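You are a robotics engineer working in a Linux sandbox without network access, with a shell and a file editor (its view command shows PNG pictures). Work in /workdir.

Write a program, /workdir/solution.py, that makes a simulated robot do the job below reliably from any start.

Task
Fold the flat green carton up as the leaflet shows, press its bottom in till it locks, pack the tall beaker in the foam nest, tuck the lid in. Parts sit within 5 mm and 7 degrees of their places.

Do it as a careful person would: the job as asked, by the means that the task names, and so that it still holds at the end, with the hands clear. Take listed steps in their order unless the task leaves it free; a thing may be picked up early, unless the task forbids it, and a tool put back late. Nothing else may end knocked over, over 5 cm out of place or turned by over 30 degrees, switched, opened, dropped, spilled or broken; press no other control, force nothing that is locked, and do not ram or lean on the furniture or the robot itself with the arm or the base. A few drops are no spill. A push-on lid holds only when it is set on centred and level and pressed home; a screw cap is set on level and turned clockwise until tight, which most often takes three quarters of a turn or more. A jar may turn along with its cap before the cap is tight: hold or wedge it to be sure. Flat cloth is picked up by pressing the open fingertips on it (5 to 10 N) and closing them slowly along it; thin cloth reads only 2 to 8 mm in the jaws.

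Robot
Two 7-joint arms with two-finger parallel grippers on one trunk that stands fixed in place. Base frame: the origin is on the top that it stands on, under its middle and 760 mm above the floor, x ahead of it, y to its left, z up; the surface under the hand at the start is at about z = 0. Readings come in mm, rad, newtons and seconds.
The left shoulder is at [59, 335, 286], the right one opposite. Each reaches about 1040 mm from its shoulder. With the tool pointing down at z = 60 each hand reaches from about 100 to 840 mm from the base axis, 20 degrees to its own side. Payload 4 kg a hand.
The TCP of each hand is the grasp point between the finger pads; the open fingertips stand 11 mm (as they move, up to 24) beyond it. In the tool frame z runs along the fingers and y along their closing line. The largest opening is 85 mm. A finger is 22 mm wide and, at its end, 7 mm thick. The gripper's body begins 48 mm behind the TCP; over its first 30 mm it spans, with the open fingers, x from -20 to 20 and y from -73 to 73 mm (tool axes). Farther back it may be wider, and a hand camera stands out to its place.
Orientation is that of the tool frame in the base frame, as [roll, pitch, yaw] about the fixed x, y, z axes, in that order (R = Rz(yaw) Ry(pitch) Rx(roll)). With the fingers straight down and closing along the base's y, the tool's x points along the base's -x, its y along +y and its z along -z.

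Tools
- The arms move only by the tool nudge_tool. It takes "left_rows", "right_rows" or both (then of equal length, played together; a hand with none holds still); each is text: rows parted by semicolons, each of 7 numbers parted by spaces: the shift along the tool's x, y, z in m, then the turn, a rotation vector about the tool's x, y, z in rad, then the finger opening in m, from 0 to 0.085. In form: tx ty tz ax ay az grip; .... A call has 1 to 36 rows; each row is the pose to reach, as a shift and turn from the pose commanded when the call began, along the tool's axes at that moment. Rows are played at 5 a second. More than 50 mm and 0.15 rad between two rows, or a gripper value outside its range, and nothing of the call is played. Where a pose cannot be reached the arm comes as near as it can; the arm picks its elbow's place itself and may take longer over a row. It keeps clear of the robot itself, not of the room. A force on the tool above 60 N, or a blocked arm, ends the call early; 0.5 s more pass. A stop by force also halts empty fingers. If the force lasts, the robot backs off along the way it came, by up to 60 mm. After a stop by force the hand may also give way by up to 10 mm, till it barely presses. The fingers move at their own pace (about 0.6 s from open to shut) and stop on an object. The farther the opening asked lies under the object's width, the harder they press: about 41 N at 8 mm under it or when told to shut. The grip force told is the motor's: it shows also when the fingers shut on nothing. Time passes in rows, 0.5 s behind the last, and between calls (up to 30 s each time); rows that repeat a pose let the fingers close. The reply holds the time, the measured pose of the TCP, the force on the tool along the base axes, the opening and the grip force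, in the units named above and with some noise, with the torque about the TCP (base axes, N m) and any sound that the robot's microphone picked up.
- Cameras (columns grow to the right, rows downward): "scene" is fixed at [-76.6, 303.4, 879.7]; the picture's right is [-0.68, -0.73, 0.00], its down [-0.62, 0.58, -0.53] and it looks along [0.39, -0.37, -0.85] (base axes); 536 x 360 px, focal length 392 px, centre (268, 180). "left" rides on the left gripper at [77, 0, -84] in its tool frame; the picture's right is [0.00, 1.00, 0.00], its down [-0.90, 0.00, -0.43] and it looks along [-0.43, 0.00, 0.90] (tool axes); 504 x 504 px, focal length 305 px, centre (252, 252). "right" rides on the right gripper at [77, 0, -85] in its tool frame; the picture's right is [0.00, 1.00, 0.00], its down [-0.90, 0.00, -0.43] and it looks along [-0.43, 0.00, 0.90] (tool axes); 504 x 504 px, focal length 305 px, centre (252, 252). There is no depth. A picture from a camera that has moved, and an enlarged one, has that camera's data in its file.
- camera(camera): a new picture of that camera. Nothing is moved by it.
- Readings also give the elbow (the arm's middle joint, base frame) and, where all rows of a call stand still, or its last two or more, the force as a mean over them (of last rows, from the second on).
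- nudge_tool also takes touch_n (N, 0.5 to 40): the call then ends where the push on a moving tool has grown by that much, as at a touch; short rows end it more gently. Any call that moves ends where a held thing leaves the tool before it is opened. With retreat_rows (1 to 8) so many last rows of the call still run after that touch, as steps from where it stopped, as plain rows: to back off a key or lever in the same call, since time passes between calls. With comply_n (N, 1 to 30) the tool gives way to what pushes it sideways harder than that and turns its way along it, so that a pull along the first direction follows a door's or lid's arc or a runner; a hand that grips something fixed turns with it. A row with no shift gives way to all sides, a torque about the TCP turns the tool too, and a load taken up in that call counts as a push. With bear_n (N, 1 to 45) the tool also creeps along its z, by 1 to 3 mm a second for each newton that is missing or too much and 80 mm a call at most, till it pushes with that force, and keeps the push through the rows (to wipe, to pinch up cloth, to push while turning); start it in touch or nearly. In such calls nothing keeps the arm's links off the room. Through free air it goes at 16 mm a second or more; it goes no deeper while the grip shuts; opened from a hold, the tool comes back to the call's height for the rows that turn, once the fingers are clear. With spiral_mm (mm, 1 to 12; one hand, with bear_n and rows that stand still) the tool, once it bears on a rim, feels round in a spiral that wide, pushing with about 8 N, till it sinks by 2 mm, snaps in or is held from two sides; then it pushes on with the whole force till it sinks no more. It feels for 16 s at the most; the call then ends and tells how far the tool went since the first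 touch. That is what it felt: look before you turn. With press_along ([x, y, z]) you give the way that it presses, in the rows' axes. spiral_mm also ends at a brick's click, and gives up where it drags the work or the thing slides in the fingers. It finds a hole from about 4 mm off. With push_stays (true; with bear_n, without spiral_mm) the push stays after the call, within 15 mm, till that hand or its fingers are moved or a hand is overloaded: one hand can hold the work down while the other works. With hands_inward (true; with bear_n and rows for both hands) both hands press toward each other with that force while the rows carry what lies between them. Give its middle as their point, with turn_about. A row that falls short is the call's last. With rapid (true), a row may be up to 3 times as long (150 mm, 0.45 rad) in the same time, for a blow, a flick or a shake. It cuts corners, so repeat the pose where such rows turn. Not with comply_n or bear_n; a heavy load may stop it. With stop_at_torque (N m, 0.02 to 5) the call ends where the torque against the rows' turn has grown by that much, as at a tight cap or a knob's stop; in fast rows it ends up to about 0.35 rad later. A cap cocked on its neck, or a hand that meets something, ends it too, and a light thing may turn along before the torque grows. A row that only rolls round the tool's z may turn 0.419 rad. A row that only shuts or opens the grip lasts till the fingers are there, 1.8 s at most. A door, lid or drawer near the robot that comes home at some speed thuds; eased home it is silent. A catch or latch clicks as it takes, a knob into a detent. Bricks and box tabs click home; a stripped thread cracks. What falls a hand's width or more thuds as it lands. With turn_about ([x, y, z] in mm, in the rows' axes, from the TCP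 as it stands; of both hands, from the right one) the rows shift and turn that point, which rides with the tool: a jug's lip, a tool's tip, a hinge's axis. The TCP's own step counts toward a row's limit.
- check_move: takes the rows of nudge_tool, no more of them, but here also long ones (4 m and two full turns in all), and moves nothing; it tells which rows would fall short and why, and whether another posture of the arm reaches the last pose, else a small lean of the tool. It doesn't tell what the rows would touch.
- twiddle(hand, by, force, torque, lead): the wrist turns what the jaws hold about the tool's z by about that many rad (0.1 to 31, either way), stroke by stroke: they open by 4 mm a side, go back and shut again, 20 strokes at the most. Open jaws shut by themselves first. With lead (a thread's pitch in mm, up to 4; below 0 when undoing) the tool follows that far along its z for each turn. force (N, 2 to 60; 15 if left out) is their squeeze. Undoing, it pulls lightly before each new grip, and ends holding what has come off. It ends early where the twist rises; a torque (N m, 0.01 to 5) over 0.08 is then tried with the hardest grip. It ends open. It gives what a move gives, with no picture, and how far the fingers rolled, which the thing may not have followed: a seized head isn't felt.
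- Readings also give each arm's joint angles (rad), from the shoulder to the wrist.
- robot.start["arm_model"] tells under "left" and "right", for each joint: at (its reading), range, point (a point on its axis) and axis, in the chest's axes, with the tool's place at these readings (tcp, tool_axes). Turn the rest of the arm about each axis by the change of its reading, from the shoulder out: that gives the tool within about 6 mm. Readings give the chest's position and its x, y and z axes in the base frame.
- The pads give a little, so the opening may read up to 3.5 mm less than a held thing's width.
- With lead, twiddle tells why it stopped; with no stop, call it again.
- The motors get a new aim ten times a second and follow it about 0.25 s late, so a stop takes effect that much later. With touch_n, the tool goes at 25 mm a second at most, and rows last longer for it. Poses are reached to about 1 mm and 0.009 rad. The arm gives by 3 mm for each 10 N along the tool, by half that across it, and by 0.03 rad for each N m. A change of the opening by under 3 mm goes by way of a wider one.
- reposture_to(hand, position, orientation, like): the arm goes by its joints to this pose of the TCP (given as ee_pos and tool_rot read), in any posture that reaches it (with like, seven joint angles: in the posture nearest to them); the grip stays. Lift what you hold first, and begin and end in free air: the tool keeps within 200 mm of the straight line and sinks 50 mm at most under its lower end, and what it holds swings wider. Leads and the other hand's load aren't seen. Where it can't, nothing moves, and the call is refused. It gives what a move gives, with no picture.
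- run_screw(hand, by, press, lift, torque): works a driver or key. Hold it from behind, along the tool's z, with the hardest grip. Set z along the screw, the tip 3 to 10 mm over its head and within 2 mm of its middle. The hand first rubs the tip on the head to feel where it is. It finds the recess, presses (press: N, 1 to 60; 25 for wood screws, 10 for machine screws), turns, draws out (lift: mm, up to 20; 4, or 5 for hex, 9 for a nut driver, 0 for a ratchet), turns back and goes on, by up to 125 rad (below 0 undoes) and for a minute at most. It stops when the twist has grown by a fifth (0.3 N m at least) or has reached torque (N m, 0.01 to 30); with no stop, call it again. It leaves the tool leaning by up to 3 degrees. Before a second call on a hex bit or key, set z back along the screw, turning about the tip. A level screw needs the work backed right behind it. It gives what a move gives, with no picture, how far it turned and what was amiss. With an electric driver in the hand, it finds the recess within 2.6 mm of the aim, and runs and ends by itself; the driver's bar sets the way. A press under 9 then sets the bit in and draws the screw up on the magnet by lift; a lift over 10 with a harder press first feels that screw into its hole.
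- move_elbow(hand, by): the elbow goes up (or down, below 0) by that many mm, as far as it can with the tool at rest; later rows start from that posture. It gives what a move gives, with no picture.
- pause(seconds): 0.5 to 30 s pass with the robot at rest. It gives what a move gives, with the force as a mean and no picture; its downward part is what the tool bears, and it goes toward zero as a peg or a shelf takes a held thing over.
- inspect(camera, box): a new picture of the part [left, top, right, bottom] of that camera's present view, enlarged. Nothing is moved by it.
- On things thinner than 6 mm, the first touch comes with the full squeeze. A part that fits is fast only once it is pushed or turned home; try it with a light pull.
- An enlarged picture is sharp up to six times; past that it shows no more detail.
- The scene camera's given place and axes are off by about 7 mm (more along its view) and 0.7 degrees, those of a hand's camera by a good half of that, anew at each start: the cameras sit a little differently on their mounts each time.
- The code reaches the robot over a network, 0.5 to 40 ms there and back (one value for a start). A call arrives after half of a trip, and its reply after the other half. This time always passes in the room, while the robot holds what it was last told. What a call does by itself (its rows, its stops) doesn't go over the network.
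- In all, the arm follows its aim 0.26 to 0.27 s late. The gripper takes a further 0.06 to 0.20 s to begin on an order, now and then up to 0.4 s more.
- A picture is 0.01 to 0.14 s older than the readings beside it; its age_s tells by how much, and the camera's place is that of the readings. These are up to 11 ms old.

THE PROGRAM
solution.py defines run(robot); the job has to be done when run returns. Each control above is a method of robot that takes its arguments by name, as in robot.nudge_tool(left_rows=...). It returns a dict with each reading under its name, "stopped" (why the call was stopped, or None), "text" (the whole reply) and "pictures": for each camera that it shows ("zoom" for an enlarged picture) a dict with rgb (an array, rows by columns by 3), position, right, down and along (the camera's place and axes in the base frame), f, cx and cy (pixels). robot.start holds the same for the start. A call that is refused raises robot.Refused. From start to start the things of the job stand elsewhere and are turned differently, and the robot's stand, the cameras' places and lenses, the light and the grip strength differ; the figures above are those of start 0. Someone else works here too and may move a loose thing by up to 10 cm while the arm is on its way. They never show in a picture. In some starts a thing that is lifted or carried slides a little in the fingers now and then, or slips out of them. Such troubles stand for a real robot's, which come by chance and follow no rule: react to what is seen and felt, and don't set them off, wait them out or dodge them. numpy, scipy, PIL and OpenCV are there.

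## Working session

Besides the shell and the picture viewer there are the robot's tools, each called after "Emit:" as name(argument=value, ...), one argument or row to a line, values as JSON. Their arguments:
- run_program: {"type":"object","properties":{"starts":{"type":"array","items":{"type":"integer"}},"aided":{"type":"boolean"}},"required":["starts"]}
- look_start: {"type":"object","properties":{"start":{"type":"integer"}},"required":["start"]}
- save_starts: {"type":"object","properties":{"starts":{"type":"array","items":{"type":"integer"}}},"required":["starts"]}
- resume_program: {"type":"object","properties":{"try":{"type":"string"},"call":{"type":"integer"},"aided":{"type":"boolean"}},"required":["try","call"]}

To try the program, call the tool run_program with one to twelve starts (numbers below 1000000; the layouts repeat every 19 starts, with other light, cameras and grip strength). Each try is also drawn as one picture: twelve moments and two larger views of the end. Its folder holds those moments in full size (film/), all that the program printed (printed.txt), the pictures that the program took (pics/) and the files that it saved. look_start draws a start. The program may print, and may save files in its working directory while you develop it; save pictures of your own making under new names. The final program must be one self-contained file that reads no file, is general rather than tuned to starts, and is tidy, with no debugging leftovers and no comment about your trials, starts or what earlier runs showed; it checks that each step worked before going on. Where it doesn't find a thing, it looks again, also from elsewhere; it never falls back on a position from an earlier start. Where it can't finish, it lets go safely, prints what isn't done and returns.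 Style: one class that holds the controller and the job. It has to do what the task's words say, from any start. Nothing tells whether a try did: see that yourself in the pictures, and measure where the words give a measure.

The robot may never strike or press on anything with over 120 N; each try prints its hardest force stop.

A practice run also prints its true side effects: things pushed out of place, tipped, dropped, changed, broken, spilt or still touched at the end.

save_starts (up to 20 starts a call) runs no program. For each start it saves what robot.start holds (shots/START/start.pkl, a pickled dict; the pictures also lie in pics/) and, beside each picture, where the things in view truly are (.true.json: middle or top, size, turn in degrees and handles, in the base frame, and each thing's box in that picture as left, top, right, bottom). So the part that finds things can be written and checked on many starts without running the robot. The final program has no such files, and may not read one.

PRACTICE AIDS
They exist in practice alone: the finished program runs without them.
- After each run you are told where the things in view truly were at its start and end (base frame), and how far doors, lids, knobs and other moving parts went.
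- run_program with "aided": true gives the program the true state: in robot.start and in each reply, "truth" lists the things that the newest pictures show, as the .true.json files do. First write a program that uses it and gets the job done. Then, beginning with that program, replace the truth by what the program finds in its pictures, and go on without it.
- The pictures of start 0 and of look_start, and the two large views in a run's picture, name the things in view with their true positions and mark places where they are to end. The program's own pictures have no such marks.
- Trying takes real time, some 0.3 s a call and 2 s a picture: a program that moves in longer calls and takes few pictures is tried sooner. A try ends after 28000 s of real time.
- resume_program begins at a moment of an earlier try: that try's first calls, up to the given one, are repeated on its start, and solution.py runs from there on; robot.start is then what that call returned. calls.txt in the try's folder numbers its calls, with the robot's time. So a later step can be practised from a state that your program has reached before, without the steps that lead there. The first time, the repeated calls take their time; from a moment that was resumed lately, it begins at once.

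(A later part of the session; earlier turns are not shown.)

```bash
cd /workdir; cat src/20_sight.py src/25_fit.py
```

```text
    # ------------------------------------------------------------------ pictures

    def look(self, hand):
        """A new picture of a hand's camera."""
        picture = self.robot.camera(camera=hand)['pictures'][hand]
        given = shift(picture['position']) @ aimed(picture['along'], np.array(picture['down'], float))
        view = SimpleNamespace(hand=hand, rgb=np.asarray(picture['rgb']), given=given, focal=picture['f'],
                               centre=np.array([picture['cx'], picture['cy']]) - 0.5, opening=self.opening(hand))
        return self.develop(view) if hand in self.table_colour else view

    def load(self, hand):
        """Points round the nest or the beaker that a hand holds, or None."""
        if not self.holding[hand]:
            return None
        nest = np.vstack([SHAPES['nest'] + Z * height for height in (-23, 23)])
        return carried(self.aim[hand] @ self.held, 1.04 * (nest if 'nest' in self.holding[hand] else SHAPES['beaker']))

    def develop(self, view, hidden=None):
        """Adds the corrected pose, the colour channels and the part that the fingers and a hidden body leave free."""
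        view.pose = view.given @ self.correction[view.hand]
        logs = np.log(np.float32(view.rgb) / np.float32(self.table_colour[view.hand]) + 0.08)
        view.green = logs @ np.float32([-0.75, 1, -0.25])
        view.blue = logs @ np.float32([-0.5, -0.5, 1])
        view.light = logs.mean(2)
        colours = np.exp(logs)
        greenness = colours @ np.float32([-0.75, 1, -0.25])
        view.contrast = {'carton': greenness / 0.09, 'nest': np.sqrt(colours) @ np.float32([-0.5, 0, 1.5]) / 0.15,
                         'beaker': np.minimum(greenness, 0.35) / 0.1, 'mouth': -view.light / 0.35}
        own = SimpleNamespace(pose=self.MOUNT @ self.correction[view.hand], focal=view.focal, centre=view.centre)
        view.clear = np.ones(view.light.shape, np.float32)
        half, tip = view.opening / 2, tip_reach(view.opening)
        for side in (-1, 1):
            for part in (((12, half - 1, half + 9, tip + 1), (12, half - 1, half + 15, tip - 32)),
                         ((20, half - 2, half + 24, tip - 36), (20, 0, half / 2 + 60, -58))):
                corners = [(x, side * y, z) for width, inner, outer, z in part
                           for x in (-width, width) for y in (inner, outer)]
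                cv2.fillConvexPoly(view.clear, cv2.convexHull(np.int32(project(own, np.array(corners)))), 0)
        if hidden is not None:
            cv2.fillConvexPoly(view.clear, cv2.convexHull(np.int32(project(view, hidden))), 0)
        green, blue = (cv2.blur(image, (3, 3)) for image in (view.green, view.blue))
        evidence = {'carton': (view.green - 0.4) / 0.1,
                    'nest': np.minimum.reduce([(blue - 0.1) / 0.04, (view.light - 0.3) / 0.2, (0.15 - green) / 0.05]),
                    'beaker': np.minimum((green - 0.115) / 0.05, (0.6 - green) / 0.1),
                    'mouth': np.minimum((green - 0.19) / 0.04, (0.65 - green) / 0.1)}
        view.evidence = {kind: cv2.resize(np.clip(image, -1, 1) * view.clear, None, fx=1 / 3, fy=1 / 3,
                                          interpolation=cv2.INTER_AREA) for kind, image in evidence.items()}
        return view

    @staticmethod
    def triangulate(views, poses, tracks):
        """The points that the tracks of pixels show, and the pixel errors that are left."""
        cameras = [SimpleNamespace(pose=pose, focal=view.focal, centre=view.centre) for view, pose in zip(views, poses)]
        ways = np.stack([unit(rays(camera, np.nan_to_num(tracks[:, k]))) for k, camera in enumerate(cameras)], 1)
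        across = (np.eye(3) - ways[..., None] * ways[..., None, :]) * ~np.isnan(tracks[..., :1, None])
        sums = np.einsum('nvij,vj->ni', across, [pose[:3, 3] for pose in poses])
        points = np.linalg.solve(across.sum(1) + 1e-9 * np.eye(3), sums[..., None])[..., 0]
        return points, np.nan_to_num(np.stack([project(camera, points) for camera in cameras], 1) - tracks)

    def match(self, views):
        """Pixels of the same features in several views, NaN where a view lacks one."""
        finder, features, groups = cv2.SIFT_create(1500, contrastThreshold=0.015), [], []
        for view in views:
            keys, marks = finder.detectAndCompute(cv2.cvtColor(view.rgb, cv2.COLOR_RGB2GRAY), np.uint8(view.clear))
            features.append((np.array([key.pt for key in keys]) - 0.25, np.sqrt(marks / marks.sum(1, keepdims=True))))
        for i, j in itertools.combinations(range(len(views)), 2):
            likeness = features[i][1] @ features[j][1].T
            partner, gap = likeness.argmax(1), 1 - np.sort(likeness, 1)[:, -2:]
            kept = np.flatnonzero((likeness.argmax(0)[partner] == np.arange(len(partner)))
                                  & (gap[:, 1] < 0.72 * gap[:, 0]))
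            pairs = np.stack([features[i][0][kept], features[j][0][partner[kept]]], 1)
            points, errors = self.triangulate((views[i], views[j]), (views[i].given, views[j].given), pairs)
            for k in kept[(abs(errors).max((1, 2), initial=0) < 8) & (abs(points[:, 2] - 90) < 170)]:
                new = {(i, k), (j, partner[k])}
                groups = [group for group in groups if not group & new] + [
                    new.union(*(group for group in groups if group & new))]
        tracks = np.full((len(groups), len(views), 2), np.nan)
        for track, group in zip(tracks, groups):
            for i, k in group:
                track[i] = features[i][0][k]
        return tracks

    def calibrate(self, views):
        """Finds how a camera sits on its mount: features must meet in space, the open pads lie on their edges."""
        tracks = self.match(views)
        seen = ~np.isnan(tracks[..., 0])

        def change(x):
            return shift(x[:3]) @ spin(x[3:6] / 5)

        def feature_errors(x):
            poses = [view.given @ change(x) @ change(own) for view, own in zip(views, x[6:].reshape(-1, 6))]
            return np.r_[self.triangulate(views, poses, tracks)[1][seen].ravel(), 0.05 * x[:3], 0.15 * x[3:6], 2 * x[6:]]

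        def pad_pixels(x, points):
            own = SimpleNamespace(pose=self.MOUNT @ change(x), focal=views[0].focal, centre=views[0].centre)
            return project(own, points)

        edges = [((-11, side * 42.65, z), Z, (-1, -side, 0)) for side in (-1, 1) for z in np.linspace(-18, 3, 10)]
        edges += [((x, side * 42.65, 11), X, (0, -side, 1)) for side in (-1, 1) for x in np.linspace(-7, 7, 10)]
        points, along, outward = (np.array(part, float) for part in zip(*edges))
        darkness = -np.mean([view.light for view in views], 0)
        x = np.zeros(6 + 6 * len(views))
        for scale in (1, 0.3):
            x = least_squares(feature_errors, x, loss='cauchy', f_scale=scale, max_nfev=20).x
        for reach in (9, 5, 3, 2):
            pixels = pad_pixels(x, points)
            normals = edge_normals(pixels, pad_pixels(x, points + along), pad_pixels(x, points + outward))
            offset, drop = find_edges(darkness, pixels, normals, reach)
            x = least_squares(lambda x: np.r_[feature_errors(x), (drop > 0.1) * (
                ((pad_pixels(x, points) - pixels) * normals).sum(1) - offset)],
                x, loss='cauchy', f_scale=reach / 6, max_nfev=15).x
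        misfit = np.median(abs(feature_errors(x)))
        if misfit < self.misfit[views[0].hand]:
            self.correction[views[0].hand], self.misfit[views[0].hand] = change(x), misfit

    def balance(self, views):
        """Takes the commonest colour in front of the robot, the table's, as this camera's grey."""
        colours = []
        for view in views:
            pixels = project(SimpleNamespace(pose=view.given, focal=view.focal, centre=view.centre), self.TABLE)
            shown = (pixels > 1).all(-1) & (pixels < [502, 290]).all(-1)
            colours.append(sample(np.float32(view.rgb), pixels)[shown])
        logs = np.log(np.vstack(colours) + 2)
        mode = np.median(logs, 0)
        for width in (0.15, 0.08, 0.05, 0.03):
            apart = logs - mode
            level = apart.mean(1, keepdims=True)
            weight = np.exp(-((apart - level) ** 2).sum(1) / width ** 2 - (level[:, 0] / 0.3) ** 2)
            mode = weight @ logs / weight.sum()
        self.table_colour[views[0].hand] = np.exp(mode) - 2

    def free_table(self, views, glare=0.42):
        """For each cell of TABLE how far it is from the nearest one that is not bare table or under the flat carton."""
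        votes, shown = 0, 0
        for view in views:
            pixels = project(view, self.TABLE)
            green, blue, light = (sample(cv2.blur(own, (5, 5)), pixels) for own in (view.green, view.blue, view.light))
            clear = sample(view.clear, pixels) > 0.99
            votes += clear & (np.hypot(green, blue) < 0.075) & (light > -0.9) & (light < glare)
            shown += clear
        bare = (votes > 0.34 * shown) & (votes >= np.minimum(shown, 2))
        if self.carton.pose[2, 3] < 20:
            bare |= inside(self.FOOTPRINT * 1.04, carried(inverse(self.carton.pose), self.TABLE)[..., :2])
        return 5 * cv2.distanceTransform(cv2.morphologyEx(np.uint8(bare), cv2.MORPH_CLOSE, np.ones((3, 3))), cv2.DIST_L2, 5)

    def free_spots(self):
        """Spots on the table and how much room there is round each, the standing box counted in."""
        spots = self.TABLE[30:76:3, 30:170:3].reshape(-1, 3)
        room = self.room(self.free, spots)
        if self.standing():
            room = np.minimum(room, np.linalg.norm((spots - self.box(0, 0, 0)[:3, 3])[:, :2], axis=1) - 130)
        return spots, room

    def room(self, free, points):
        """How much bare table there is round these points."""
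        return sample(free, (points[..., 1::-1] - self.TABLE[0, 0, 1::-1]) / 5)

    # ------------------------------------------------------------------ models and their fit to pictures

    def carton_faces(self, pose, angles):
        """Each face is a pose, an outline and how green its outside and its inside are."""
        walls = [pose]
        for before, turn, after in ((54, 180 - angles['tube'], 49), (49, angles['tube'], 54), (54, 180 - angles['tube'], 49)):
            walls.append(walls[-1] @ shift(before * X) @ spin(Y * turn) @ shift(after * X))
        faces = [(wall, SHAPES['side' if k % 2 else 'front'], (1 if k else 0.5, 0)) for k, wall in enumerate(walls)]
        faces += [(wall @ shift(-hinge * Y) @ spin(X * angles[name]), SHAPES[name], (1, 0))
                  for wall, name, hinge in zip(walls, ('notched', 'hook1', 'tongue', 'hook2'), (58.4, 58.8, 59.3, 58.8))]
        faces += [(wall @ shift(60 * Y) @ spin(-X * angles[name]), SHAPES[name], (1, 1))
                  for wall, name in zip(walls[1:], ('dust1', 'lid', 'dust2'))]
        return faces + [(faces[-2][0] @ shift(98.5 * Y) @ spin(-X * angles['tuck']), SHAPES['tuck'], (1, 1))]

    @staticmethod
    def render(view, faces, step=1):
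        """For every so many pixels which face shows there (or -1) and its colour."""
        size = len(view.rgb) // step
        camera, centre = inverse(view.pose), (view.centre + 0.5) / step - 0.5
        across, down = np.float32((np.arange(size) - centre[:, None]) * step / view.focal)
        nearest, shade, label = np.zeros((size, size), np.float32), np.zeros((size, size), np.float32), np.full((size, size), -1)
        for k, (pose, outline, colours) in enumerate(faces):
            local = camera @ pose
            corners = carried(local, outline)
            corners = corners[corners[:, 2] > 20]
            if len(corners) < 3:
                continue
            pixels = corners[:, :2] / corners[:, 2:] * view.focal / step + centre
            (left, top), (right, bottom) = np.clip(np.int32([pixels.min(0), pixels.max(0) + 2]), 0, size)
            if left == right or top == bottom:
                continue
            part = np.s_[top:bottom, left:right]
            mask = cv2.fillPoly(np.zeros(label[part].shape, np.uint8), [np.int32((pixels - [left, top]) * 16)], 1, shift=4)
            plane = local[:3, 2] / (local[:3, 2] @ local[:3, 3] + 1e-6)
            nearness = mask * (plane[0] * across[left:right] + plane[1] * down[top:bottom, None] + plane[2])
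            front = nearness > nearest[part]
            nearest[part][front], label[part][front] = nearness[front], k
            shade[part][front] = colours[int(local[:3, 2] @ local[:3, 3] > 0)]
        return label, shade

    def faces(self, kind, thing, view):
        """The faces of the carton, the nest's top with its hole, the beaker's mouth or its silhouette from a camera."""
        if kind == 'carton':
            return self.carton_faces(thing.pose, thing.angles)
        if kind == 'nest':
            up = abs(thing.pose[2, :3]).argmax()
            if up < 2:
                normal, length = thing.pose[:3, up] * np.sign(thing.pose[2, up]), NEST[1 - up]
                top = placed(thing.pose[:3, 3] + normal * NEST[up], aimed(normal, thing.pose[:3, 2]))
                return [(top, mirrored((length, -NEST[2]), (length, NEST[2])), (1, 0))]
            return [(thing.pose @ shift(22.8 * Z), SHAPES['nest'], (1, 0)), (thing.pose @ shift(23 * Z), SHAPES['hole'], (0, 0))]
        if kind == 'mouth':
            return [(thing.pose @ shift(46 * Z), RING * 25.6, (1, 0))]
        sight = (thing.pose - view.pose)[:3, 3]
        plane = placed(thing.pose[:3, 3], aimed(sight, view.pose[:3, 0]))
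        points = carried(inverse(plane) @ thing.pose, SHAPES['beaker'])
        sides = ConvexHull(points[:, :2] / (1 + points[:, 2:] / np.linalg.norm(sight))).equations
        return [(plane, RING / (RING[:, :2] @ (sides[:, :2] / -sides[:, 2:]).T).max(1, keepdims=True), (1, 1))]

    def agreement(self, kind, thing, views):
        """How many pixels that a thing would colour have its colour, less those that have not."""
        return sum(((self.render(view, self.faces(kind, thing, view), 3)[1] > 0.7) * view.evidence[kind]).sum()
                   for view in views)

    def edge_errors(self, kind, thing, nudged, view, reach):
        """At the edges where a thing changes colour: how far off they are, how clear, and how nudges move them."""
        def outlines(faces, along=0):
            return project(view, np.vstack([carried(pose, np.roll(shape, along, 0)) for pose, shape, _ in faces]))

        faces = self.faces(kind, thing, view)
        label, shade = self.render(view, faces)
        owner = np.concatenate([np.full(len(shape), k) for k, (_, shape, _) in enumerate(faces)])
        pixels, before, after = (outlines(faces, along) for along in (0, 1, -1))
        normals = unit(after - before)[:, ::-1] * [1, -1]
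        sides = np.clip(np.int32(np.rint(pixels + normals * np.reshape([-2.5, 2.5], (2, 1, 1)))), 0, len(label) - 1)
        labels, shades = (image[sides[..., 1], sides[..., 0]] for image in (label, shade))
        kept = (((labels == owner).sum(0) == 1) & (abs(shades[0] - shades[1]) > 0.7)
                & ((unit(after - pixels) * unit(pixels - before)).sum(1) > 0.9)
                & (sample(cv2.erode(view.clear, np.ones((7, 7)), borderValue=0), pixels) > 0.99))
        if not kept.any():
            return np.zeros(0), np.zeros(0), np.zeros((0, len(nudged)))
        normals = (normals * (shades[0] - shades[1])[:, None])[kept]
        offsets, drops = find_edges(view.contrast[kind], pixels[kept], normals, reach)
        moves = [((outlines(self.faces(kind, other, view)) - pixels)[kept] * normals).sum(1) for other in nudged]
        return offsets, np.clip(2 * drops - 1, 0, 1), np.transpose(moves)

    @staticmethod
    def varied(thing, frame, spread, loose):
        """A function from numbers about as large as 1 to the thing shifted, turned (in a frame) and folded.

        A fold that is still straight is taken to be much less loose."""
        def vary(x):
            change = np.multiply(spread, x[:6])
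            folds = {name: thing.angles[name] + amount * loose[name] * (1 if abs(thing.angles[name]) > 5 else 0.25)
                     for name, amount in zip(loose, x[6:])}
            return model(frame @ shift(change[:3]) @ spin(change[3:]) @ inverse(frame) @ thing.pose, {**thing.angles, **folds})
        return vary

    def climb(self, kind, vary, size, views):
        """Changes one number at a time, in ever smaller steps, while the thing's colours agree better."""
        x = np.zeros(size)
        best = self.agreement(kind, vary(x), views)
        price = 2 + 0.004 * abs(best)
        for scale, change, sign in itertools.product((1, 0.5, 0.5, 0.25), np.eye(size), (1, -1)):
            for _ in range(4):
                tried = x + sign * scale * change
                score = self.agreement(kind, vary(tried), views) - price * tried @ tried
                if score <= best:
                    break
                best, x = score, tried
        return x

    def snap(self, kind, vary, x, views):
        """Moves a thing's edges onto those in the pictures. Its support is the share of them that was found."""
        for reach in (9, 9, 6, 4, 3, 2, 2):
            nudged = [vary(x + change) for change in 0.01 * np.eye(len(x))]
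            parts = [self.edge_errors(kind, vary(x), nudged, view, reach) for view in views]
            offsets, clarity, moves = (np.concatenate(part) for part in zip(*parts))
            moves, step = 100 * moves, np.zeros(len(x))
            for width in (reach, reach / 2, reach / 3, reach / 3):
                weights = clarity / (1 + ((offsets - moves @ step) / width) ** 2) ** 2 / (0.5 + reach / 3) ** 2
                step = np.linalg.solve(moves.T * weights @ moves + np.eye(len(x)), moves.T @ (weights * offsets) - x)
            x = x + step
        thing = vary(x)
        edges = (clarity * (abs(offsets - moves @ step) < 1.5)).sum()
        thing.support = edges / (len(offsets) + 5)
        thing.score = edges * thing.support
        return thing

    def measure(self, kind, thing, views, frame, spread, loose=None):
        """The thing as the pictures show it. Spread and loose tell how far its pose and its folds may be off."""
        vary, start = self.varied(thing, frame, spread, loose or {}), np.zeros(6 + len(loose or {}))
        return max((self.snap(kind, vary, x, views) for x in (start, self.climb(kind, vary, len(start), views))),
                   key=lambda found: found.score)

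    def seek(self, kind, views, stances, height, width, spread):
        """Looks all over the table for a thing in one of these stances, where its colour gathers at a height."""
        votes, shown = 0, 0
        for view in views:
            pixels = project(view, self.TABLE + height * Z)
            votes += np.maximum(0, sample(view.evidence[kind], (pixels - 1) / 3))
            shown += sample(view.clear, pixels)
        votes, found = cv2.blur(votes / (shown + 0.5), (width // 5, width // 5)), []
        while len(found) < 4 and (not found or votes.max() > 0.12):
            spot = self.TABLE.reshape(-1, 3)[votes.argmax()]
            votes[np.linalg.norm(self.TABLE - spot, axis=2) < width] = 0
            near = sorted(views, key=lambda view: -view.focal / np.linalg.norm(view.pose[:3, 3] - spot) * sample(
                cv2.blur(view.clear, (91, 91), borderType=cv2.BORDER_CONSTANT), project(view, spot + height * Z))[0])[:4]
            things = [model(shift(spot) @ stance.pose, stance.angles) for stance in stances]
            tries = []
            for thing in sorted(things, key=lambda thing: -self.agreement(kind, thing, near))[:3]:
                vary = self.varied(thing, shift(spot + height * Z), np.multiply(spread, 4), {})
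                thing = vary(self.climb(kind, vary, 6, near))
                tries.append(self.snap(kind, self.varied(thing, shift(thing.pose[:3, 3]), spread, {}), np.zeros(6), near))
            found.append(max(tries, key=lambda thing: thing.support))
        return max(found, key=lambda thing: thing.support)
```

```bash
cd /workdir; cat src/27_see.py src/40_run.py src/99_run.py dev/harness.py dev/variant.py
```

```text
    # ------------------------------------------------------------------ what there is to see

    def standing(self):
        return self.carton.pose[2, 1] > 0.9

    def find_carton(self, views):
        """Looks for the flat carton or, once its bottom is locked, for the standing box."""
        if self.carton is not None and self.carton.angles['tongue'] > 80:
            stances = [model(spin(Z * yaw) @ shift(0, 49, 60.5) @ aimed(Y, Z), {**self.carton.angles, **guess})
                       for yaw in range(0, 360, 15) for guess in self.guesses]
            return self.seek('carton', views, stances, 130, 110, (4, 4, 0.2, 0.1, 0.1, 2.5))
        flat = dict(tube=4, notched=0, hook1=0, hook2=0, tongue=0, dust1=0, dust2=0, lid=0, tuck=0)
        stances = [model(spin(Z * yaw) @ shift(65, -25, 8), flat) for yaw in range(0, 360, 15)]
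        return self.seek('carton', views, stances, 4, 140, (5, 5, 0.2, 0.1, 0.1, 2.5))

    def find_nest(self, views):
        """The nest should lie on its back. If it has fallen on a side, its z axis is turned to where the hole shows."""
        spread, yaws = (3, 3, 2, 2, 2, 3), [spin(Z * yaw) for yaw in range(0, 180, 15)]
        nest = self.seek('nest', views, [model(shift(30 * Z) @ yaw) for yaw in yaws], 54, 90, spread)
        if nest.support > 0.55:
            return nest
        stances = [model(shift(NEST[up] * Z) @ yaw @ spin(90 * axis)) for yaw in yaws for up, axis in ((0, Y), (1, X))]
        nest, vote = self.seek('nest', views, stances, 98, 60, spread), 0
        for view in views:
            facing = unit((view.pose - nest.pose)[:3, 3]) @ nest.pose[:3, 2]
            pixels = project(view, carried(nest.pose, np.array([24 * RING, 39 * RING]) + np.sign(facing) * NEST[2] * Z))
            if sample(view.clear, pixels).min() > 0.99 and sample(view.green, pixels).max() < 0.2:
                vote += facing * (np.mean(np.subtract(*sample(view.light, pixels)) < -0.08) - 0.35)
        nest.pose = nest.pose @ spin(X * 180 * (vote < 0))
        return nest

    def find_beaker(self, views):
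        """The beaker may stand, lean or lie. Once its ends are told apart it is measured anew, resting on the table."""
        tipped = [model(shift(height * Z) @ spin(Z * yaw) @ spin(Y * tilt))
                  for yaw in range(0, 360, 30) for tilt, height in ((45, 50), (90, 30))]
        tries = []
        for stances, height in (([model(shift(52 * Z))], 70), (tipped, 45)):
            beaker = self.mouth_first(self.seek('beaker', views, stances, height, 55, (3, 3, 2, 4, 4, 4)), views)
            axis = beaker.pose[:3, 2]
            for rise in (axis[2], np.round(axis[2])):
                pose = placed(beaker.pose[:3, 3], aimed(unit(axis * [1, 1, 0]) * np.sqrt(1 - rise ** 2) + rise * Z, X + Y + Z))
                pose = shift(Z * (3 - carried(pose, SHAPES['beaker'])[:, 2].min())) @ pose
                tries.append(self.measure('beaker', model(pose), views, shift(pose[:3, 3]), (3, 3, 2, 3, 3, 3)))
        return max(tries, key=lambda thing: thing.score)

    @staticmethod
    def mouth_first(beaker, views):
        """Turns the beaker's z axis to its mouth: the other end shows an unglazed ring."""
        vote = 2 * beaker.pose[2, 2] ** 3
        for view in views:
            facing = unit((view.pose - beaker.pose)[:3, 3]) @ beaker.pose[:3, 2]
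            pixels = project(view, carried(beaker.pose, np.arange(18, 28)[:, None, None] * RING + np.sign(facing) * 46 * Z))
            if sample(view.clear, pixels).min() > 0.99:
                vote += facing * np.clip(np.median(sample(view.green, pixels).min(0)) / 0.1 - 1, -1, 1)
        beaker.pose = beaker.pose @ spin(X * 180 * (vote < 0))
        return beaker

    def find_things(self, views):
        """Finds the carton and, with empty hands, what is not packed yet. Returns what of that is not on the table."""
        carton, missing = self.find_carton(views), []
        if carton.support < 0.55:
            raise Setback('the carton is not seen on the table')
        self.carton = carton
        for kind, find, needed in (('nest', self.find_nest, 0.55), ('beaker', self.find_beaker, 0.45)):
            if kind not in self.packed and not any(self.holding.values()):
                thing = find(views)
                boxed = self.standing() and np.linalg.norm((thing.pose - self.box(0, 0, 0))[:2, 3]) < 60
                if thing.support < needed or boxed:
                    missing.append(kind)
                else:
                    setattr(self, kind, thing.pose)
        return missing

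    def see(self, kind, guesses, views, frame, spread, needed, loose=None):
        """The best measure of a thing from these guesses, if it has the support that is needed."""
        found = max((self.measure(kind, guess, views, frame, spread, loose) for guess in guesses),
                    key=lambda thing: thing.score)
        if found.support < needed:
            raise Setback('the %s is not seen where it was' % kind)
        return found

    def see_carton(self, views, state, *guesses):
        """Measures the carton. Each guess is a set of folds that it may have by now."""
        pose = self.carton.pose
        if state == 'held':
            pad, middle = self.aim['right'], carried(pose, (45, 15, 0))
            middle -= pad[:3, 1] * ((middle - pad[:3, 3]) @ pad[:3, 1])
            pose = shift(middle) @ aimed(pad[:3, 1], pose[:3, 1]) @ shift(-45, -15, 0)
        pivot, spread, needed, loose = {
            'lying': (0 * Y, (4, 4, 0.2, 0.1, 0.1, 2), 0.65, dict(tube=1, notched=4, hook2=4, lid=4)),
            'lifted': (-60 * Y, (2, 2, 2, 4, 2, 2), 0.55, dict(tube=3, notched=4, lid=6, dust1=6, dust2=6, tuck=6)),
            'held': ((45, 15, 0), (2, 1.2, 0.3, 0.2, 0.3, 3), 0.4,
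                     dict(tube=1.5, notched=10, hook1=5, hook2=5, tongue=5, dust1=8, dust2=5, lid=5)),
            'standing': ((0, -60, -49), (3, 0.3, 4, 0.3, 2, 0.3), 0.5, dict(tube=0.5, dust1=8, dust2=8, lid=8, tuck=8))}[state]
        self.guesses = guesses or [{}]
        cartons = [model(pose, {**self.carton.angles, **guess}) for guess in self.guesses]
        self.carton = self.see('carton', cartons, views, pose @ shift(pivot), spread, needed, loose)
        self.guesses = [{}]

    def see_lock(self, view):
        """Seen from steeply above, a tongue that has not slipped under the notched flap leaves a gap at the notch."""
        strip = [[(across, -59, level) for across in range(-18, 19)] for level in range(-66, -36)]
        gap = np.median(sample(view.green, project(view, carried(self.carton.pose, strip))), 1).min()
        self.note('gap %.2f' % gap)
        if self.carton.angles['tongue'] > 25:
            self.carton.angles['tongue'] = 91 if gap > 0.25 else 60

    def see_nest(self, views, held=False):
        frame, spread, needed = ((self.aim['left'], (2, 1, 2, 1.5, 3, 1.5), 0.2) if held
                                 else (self.nest, (4, 4, 0.7, 0.7, 0.7, 3), 0.6))
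        self.nest = self.see('nest', [model(self.nest)], views, frame, spread, needed).pose

    def see_beaker(self, views, state):
        """Measures the beaker. Its glazed wall mirrors what is near, so the mouth is taken wherever that shows."""
        middle = shift(self.beaker[:3, 3])
        kind, frame, spread, needed = {'aslant': ('beaker', middle, (4, 4, 1, 3, 3, 3), 0.3),
                                       'upright': ('mouth', middle, (5, 5, 4, 0.3, 0.3, 0.3), 0.55),
                                       'held': ('mouth', self.aim['left'], (2, 0.7, 4, 1, 3, 1), 0.45)}[state]
        self.beaker = self.see(kind, [model(self.beaker)], views, frame, spread, needed).pose

    def see_packed(self, kind, trusted=False):
        """Checks that the bluish foam, or the beaker's mouth, shows as deep in the box as it should."""
        view = self.inspect_box()
        pose = self.box(0, 0, -94 if kind == 'nest' else -59, aimed(Y, Z))
        if kind == 'nest':
            foam, wall = (np.median(sample(cv2.blur(view.blue, (3, 3)), project(view, np.array(
                [self.box(across, front, up)[:3, 3] for across in range(-44, 45)])))) for front, up in ((-39, -71), (-49, -20)))
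            seen = foam - wall > 0.035
        else:
            seen = self.measure('mouth', model(pose), [view], shift(pose[:3, 3]), (2, 2, 2, 0.3, 0.3, 0.3)).support > 0.3
        if not (seen or trusted):
            raise Setback('the %s is not seen in the box' % kind)
        setattr(self, kind, pose)
        self.packed.append(kind)

    # ------------------------------------------------------------------ the job

    def next_step(self):
        """What has to be done next, going by how things are, or None if the job is done."""
        if not self.surveyed:
            return self.survey
        folds = self.carton.angles
        if self.holding['right'] == 'carton':
            return self.stand_box if folds['tongue'] > 80 else self.fold_bottom
        if 'tipped beaker' in self.holding.values():
            return self.stand_beaker
        if self.holding['left']:
            return {'carton': self.open_tube, 'nest': self.insert_nest, 'tipped nest': self.lay_nest,
                    'beaker': self.insert_beaker}[self.holding['left']]
        if not self.standing():
            return self.pick_carton
        if 'nest' not in self.packed:
            if max(folds['dust1'], folds['dust2']) > -11 and self.tries['flare_flaps'] < 2:
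                return self.flare_flaps
            return self.pick_nest if self.nest[2, 2] > 0.7 else self.pick_tipped_nest
        if 'beaker' not in self.packed:
            ready = self.beaker[2, 2] > cos(14) and self.takes_upright(self.beaker[:3, 3])
            return self.pick_beaker if ready else self.pick_tipped_beaker
        if folds['lid'] > 81:
            return None
        if folds['tuck'] < 55:
            return self.bend_tuck
        if min(folds['dust1'], folds['dust2']) < 35:
            return self.fold_dust_flaps
        return self.close_lid if self.creased else self.squeeze_tuck

    def recover(self):
        """After a setback the empty hands back off and rise. Unless the carton is held, the table is looked over anew."""
        self.settle()
        for hand in HANDS:
            if self.holding[hand] and not self.holds(hand):
                self.holding[hand] = None
            if self.aim[hand][2, 3] > 380 and 'carton' not in self.holding.values():
                continue
            if not self.holding[hand]:
                wider = min(85, max(self.grip[hand], self.opening(hand) + 14))
                self.play({hand: [wider, wider, self.aim[hand] @ shift(-90 * Z)]}, speed=15)
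            elif self.holding[hand] != 'carton':
                self.play({hand: [self.lifted(hand, self.aim[hand], 330)]}, speed=15)
        self.surveyed = 'carton' in self.holding.values()

    def set_down(self, hand):
        """Lowers what a hand holds onto bare table and lets go."""
        spots, room = self.free_spots()
        costs = 0.05 * np.linalg.norm(spots - self.aim[hand][:3, 3], axis=1) - np.minimum(room, 150)
        above, _ = self.choose(hand, [(cost, placed(spot + 200 * Z, self.aim[hand]), None) for cost, spot in zip(costs, spots)], 0)
        self.travel(hand, above)
        self.feel(hand, shift(-175 * Z) @ above, limit=3)
        self.holding[hand] = None

    def give_up(self):
        """Lets go safely and tells what is not done."""
        for hand in HANDS:
            if self.holding[hand]:
                self.attempt(lambda: self.set_down(hand))
        self.attempt(self.recover)
        locked = self.carton is not None and self.carton.angles['tongue'] > 80
        done = {'fold the carton and lock its bottom': locked, 'put the nest in': 'nest' in self.packed,
                'put the beaker in': 'beaker' in self.packed, 'tuck the lid in': False}
        print('Not done: %s.' % '; '.join(task for task in done if not done[task]))

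    def attempt(self, step):
        """Runs a step and tells whether it worked."""
        try:
            self.perform(step)
        except (Setback, self.robot.Refused, ValueError, IndexError, cv2.error) as trouble:
            print('%s: %s' % (step.__name__.replace('_', ' '), trouble))
            return False
        return True

    def work(self):
        while step := self.next_step():
            self.tries[step.__name__] += 1
            if self.tries[step.__name__] > (9 if step == self.survey else 5):
                return self.give_up()
            if not self.attempt(step):
                self.attempt(self.recover)

    def perform(self, step):
        step()

    def note(self, tag):
        pass


def run(robot):
    Packer(robot).work()


import pickle, sys, time, traceback, copy
np.set_printoptions(precision=1, suppress=True, linewidth=200)
NAMES = {'side wall': 'tube', 'front wall': 'tube', 'other side wall': 'tube', 'notched bottom flap': 'notched',
         'first hooked bottom flap': 'hook1', 'second hooked bottom flap': 'hook2', 'bottom tongue flap': 'tongue',
         'first dust flap': 'dust1', 'second dust flap': 'dust2', 'lid': 'lid', 'tuck flap': 'tuck'}
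def short(name):
    name = name[20:]
    for key, own in (('wall', 'tube'), ('notched', 'notched'), ('first hook', 'hook1'), ('second hook', 'hook2'), ('tongue', 'tongue'),
                     ('first dust', 'dust1'), ('second dust', 'dust2'), ('lid', 'lid'), ('tuck', 'tuck')):
        if key in name: return own
LOG = None
def log(*a):
    LOG.write(' '.join(str(x) for x in a) + '\n'); LOG.flush()

class Counted:
    def __init__(s, robot, calls=0):
        s.robot, s.start, s.calls, s.Refused = robot, robot.start, calls, robot.Refused
        s.truth = robot.start.get('truth'); s.seen = {}
    def __getattr__(s, name):
        def call(**kw):
            s.calls += 1
            r = getattr(s.robot, name)(**kw)
            if 'truth' in r:
                s.truth = r['truth']
                for t in s.truth:
                    if t['name'] in ('green beaker carton', 'foam nest', 'tall beaker'):
                        old = s.seen.get(t['name']); s.seen[t['name']] = (s.calls, t['centre'], t['yaw'], t['tilt'])
                        if old and max(old[1][2], t['centre'][2]) < 66 and np.linalg.norm(np.subtract(old[1], t['centre'])) > 9:
                            log('      JUMP', t['name'][-6:], old, s.seen[t['name']], name)
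            if name not in ('camera', 'inspect'):
                extra = [l[:190] for l in r['text'].split('\n') if not l.startswith(('left_', 'right_', 't:', 'chest', 'stops so far')) and 'joints allow' not in l and name != 'move_elbow' and 'as much as was asked' not in l]
                if extra or name == 'reposture_to': log('      call', s.calls, name, extra)
            return r
        return call

class Dev(Packer):
    def thing(s, name):
        return next((t for t in s.robot.truth or [] if t['name'] == name), None)
    def true_angles(s):
        return {short(t['name']): t['now'] for t in (s.robot.truth or [])[::-1] if t['name'].startswith('green beaker carton ')}
    def true_carton(s):
        b, f, n = (s.thing('green beaker carton' + k) for k in ('', ' front wall', ' notched bottom flap'))
        if b and b['tilt'] <= 1 and b['centre'][2] < 3:
            return shift(b['centre'][:2], 0) @ spin(Z * b['yaw']) @ shift(97.3, 0, 8)
        if b and b['tilt'] >= 86 and b['centre'][2] < 66:
            a = s.true_angles().get('tube', 90)
            return shift(b['centre']) @ spin(Z * b['yaw']) @ spin(X * 90) @ shift(98 * cos(a), 0, 98.3 * sin(a))
        if f and n:
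            v = unit(f['axis']); return shift(f['centre']) @ aimed(np.cross(n['axis'], v), v) @ shift(1.7 * Y)
    def note(s, tag):
        if not s.robot.truth: return
        b = s.thing('green beaker carton'); f = s.thing('green beaker carton front wall')
        log('   ', tag, 'c%d t%.0f' % (s.robot.calls, s.reading['t']), ' '.join('%s=%.0f' % kv for kv in sorted(s.true_angles().items()) if abs(kv[1]) > 2),
            b and (b['centre'], b['yaw'], b['tilt']), 'F', s.force('left'), s.force('right'), 'op', s.opening('left'), s.opening('right'),
            *[(k[5:], t['centre'], t['tilt']) for k in ('foam nest', 'tall beaker') for t in [s.thing(k)] if t and k[5:] in tag])
    def record(s, kind, views, *args, **kw):
        if not hasattr(s, 'count'): s.count = 0
        slim = [{k: (cv2.imencode('.png', x)[1] if k == 'rgb' else x) for k, x in vars(v).items() if k not in ('green', 'blue', 'light', 'clear', 'contrast', 'evidence')} for v in views]
        state = {k: copy.deepcopy(getattr(s, k)) for k in ('carton', 'nest', 'beaker', 'correction', 'table_colour', 'aim', 'grip')}
        pickle.dump(dict(kind=kind, views=slim, args=args, kw=kw, state=state, truth=s.robot.truth and s.robot.truth[::-1], step=s.step, pose=s.true_carton(), angles=s.true_angles()),
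                    open('see_%03d_%s.pkl' % (s.robot.calls, kind), 'wb'))
    def look(s, hand):
        view = Packer.look(s, hand)
        s.truths = getattr(s, 'truths', []) + list(s.robot.truth or [])
        return view
    def true_nest(s):
        t = s.thing('foam nest'); return t and shift(t['centre']) @ spin(Z * t['yaw'])
    def true_beaker(s):
        t = s.thing('tall beaker'); return t and shift(t['centre']) @ spin(Y * t['tilt'])
    def measure(s, *a, **k):
        f = Packer.measure(s, *a, **k); s.scores.append('%.2f/%.0f' % (f.support, f.score)); return f
    def seek(s, *a, **k):
        f = Packer.seek(s, *a, **k); s.scores.append('%.2f' % f.support); return f
    def compare(s, kind, method, views, *a, **kw):
        s.robot.truth = s.truths[::-1] if s.robot.truth is not None else None
        s.record(kind, views, *a, **kw); s.scores = []
        before = copy.deepcopy(s.carton.pose if kind == 'carton' else getattr(s, kind, None))
        try: return method(s, views, *a, **kw)
        finally:
            out = []
            if kind != 'things': out += ['moved', (inverse(before) @ (s.carton.pose if kind == 'carton' else getattr(s, kind)))[:3, 3].round()]
            if kind in ('things', 'carton') and s.carton is not None:
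                if s.true_carton() is not None:
                    d = inverse(s.true_carton()) @ s.carton.pose; out += ['err', d[:3, 3], turn_of(d).round()]
                t = s.true_angles()
                out += ['%s=%.0f' % (k, v) + ('(%.0f)' % t[k] if abs(t.get(k, v) - v) > 5 else '') for k, v in s.carton.angles.items()
                        if abs(t.get(k, v) - v) > 5 or any(k in g for g in a[1:])]
            if kind in ('things', 'nest') and s.nest is not None and s.true_nest() is not None:
                out += ['nest', (s.nest - s.true_nest())[:3, 3], round((heading(s.nest[:3, 0]) - heading(s.true_nest()[:3, 0]) + 90) % 180 - 90), round(angle_between(s.nest[:3, 2], Z)), s.thing('foam nest')['tilt']]
            if kind in ('things', 'beaker') and s.beaker is not None and s.true_beaker() is not None:
                out += ['beaker', (s.beaker - s.true_beaker())[:3, 3], round(angle_between(s.beaker[:3, 2], Z)), s.thing('tall beaker')['tilt']]
            log('    see c%d' % s.robot.calls, kind[:4], *a[:1], *kw, *s.scores, *out); s.truths = []
    def find_things(s, views): return s.compare('things', Packer.find_things, views)
    def see_carton(s, views, *a, **kw): s.compare('carton', Packer.see_carton, views, *a, **kw)
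    def see_nest(s, views, *a, **kw): s.compare('nest', Packer.see_nest, views, *a, **kw)
    def see_beaker(s, views, *a, **kw): s.compare('beaker', Packer.see_beaker, views, *a, **kw)
    def play(s, steps, **kw):
        why = Packer.play(s, steps, **kw)
        if why and 'short' in why: log('      SHORT', [(h, s.joints(h).round(2).tolist(), s.measured(h)[:3, 3]) for h in steps])
        return why
    def plan_pick(s, ways):
        out = Packer.plan_pick(s, ways); log('    plan', out); return out
    def perform(s, step):
        s.step = name = step.__name__
        pickle.dump({k: v for k, v in vars(s).items() if k not in ('robot', 'truths') and not callable(v)} | dict(calls=s.robot.calls, truth=s.robot.truth), open('ckpt_%03d_%s.pkl' % (s.robot.calls, name), 'wb'))
        log(name, 'call', s.robot.calls, 't', s.reading['t'])
        if name == UNTIL or (s.setbacks >= MOST and name != 'recover'): raise KeyboardInterrupt
        try: step()
        except Exception as e:
            if not isinstance(e, (Setback, s.robot.Refused)): log(traceback.format_exc())
            log('SETBACK c%d' % s.robot.calls, str(e)[:200]); s.note('fail nest beaker'); s.setbacks += 1; raise

def run(robot):
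    global LOG
    LOG = open('log.txt', 'w')
    if RESUME:
        state = pickle.load(open('/workdir/runs/' + RESUME, 'rb'))
        p = Dev.__new__(Dev); p.robot = Counted(robot, state.pop('calls')); p.robot.truth = state.pop('truth'); vars(p).update(state)
        if 't' in robot.start and 'left_ee_pos' in robot.start: p.reading = robot.start
        p.tries[p.step] -= 1
    else:
        p = Dev(Counted(robot))
    p.setbacks = 0; p.truths = []; p.scores = []
    variant(p)
    try: p.work()
    except KeyboardInterrupt: pass
    except Exception as e: log(traceback.format_exc()); print(repr(e)[:200])
    p.finished = p.surveyed and p.next_step() is None
    if p.finished and p.robot.truth:
        p.note('closed'); p.reading = p.robot.pause(seconds=15); p.look('left')
    p.note('end nest beaker'); log('FINISHED' if p.finished else 'UNFINISHED', p.reading['t'])
import os
def variant(p):
    vars(p).setdefault('guesses', [{}]); vars(p).setdefault('surveyed', False)
    if RESUME: return
    plan = PLANS.get(int(os.getcwd().split('start')[-1]), {})
    log('variant', plan)
    perform, travel = p.perform, p.travel
    def fake_perform(step):
        name = step.__name__
        what = plan.get(name, [None])[0] if plan.get(name) else None
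        p.drop = None
        if what:
            plan[name].pop(0); log('  INJECT', name, what)
            if what[0] == 'move':
                if what[1] == 'carton': p.carton.pose = shift(*what[2], 0) @ p.carton.pose
                else: setattr(p, what[1], shift(*what[2], 0) @ getattr(p, what[1]))
            if what[0] == 'drop': p.drop = what
            if what[0] == 'quit':
                p.step = 'give_up'; p.give_up(); raise KeyboardInterrupt
        perform(step)
    def fake_travel(hand, goal, *a, **k):
        if getattr(p, 'drop', None) and p.holding[hand]:
            _, part = p.drop; p.drop = None
            poses = p.route(hand, goal, k.get('height', 300), k.get('lead', 1))[0]
            p.move(hand, *poses[:max(1, int(len(poses) * part))], turn=8.5)
            grip = p.grip[hand]; p.play({hand: [85] * 3 + [grip] * 4})
            raise Setback('dropped')
        travel(hand, goal, *a, **k)
    p.perform, p.travel = fake_perform, fake_travel
PLANS = {
 3023: dict(insert_nest=[('drop',0.4)], pick_beaker=[('move','beaker',(25,20))], insert_beaker=[('move','carton',(-40,60))], close_lid=[('move','carton',(-40,20))]),
 3032: dict(insert_beaker=[('drop',0.35)], bend_tuck=[('move','carton',(-30,30))]),
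 3030: dict(insert_nest=[('quit',)]),
 3034: dict(pick_carton=[('move','carton',(18,-22))], pick_nest=[('move','nest',(-25,30))], insert_nest=[('move','carton',(25,-25))], insert_beaker=[('drop',0.2)], squeeze_tuck=[('move','carton',(20,-25))]),
}
```

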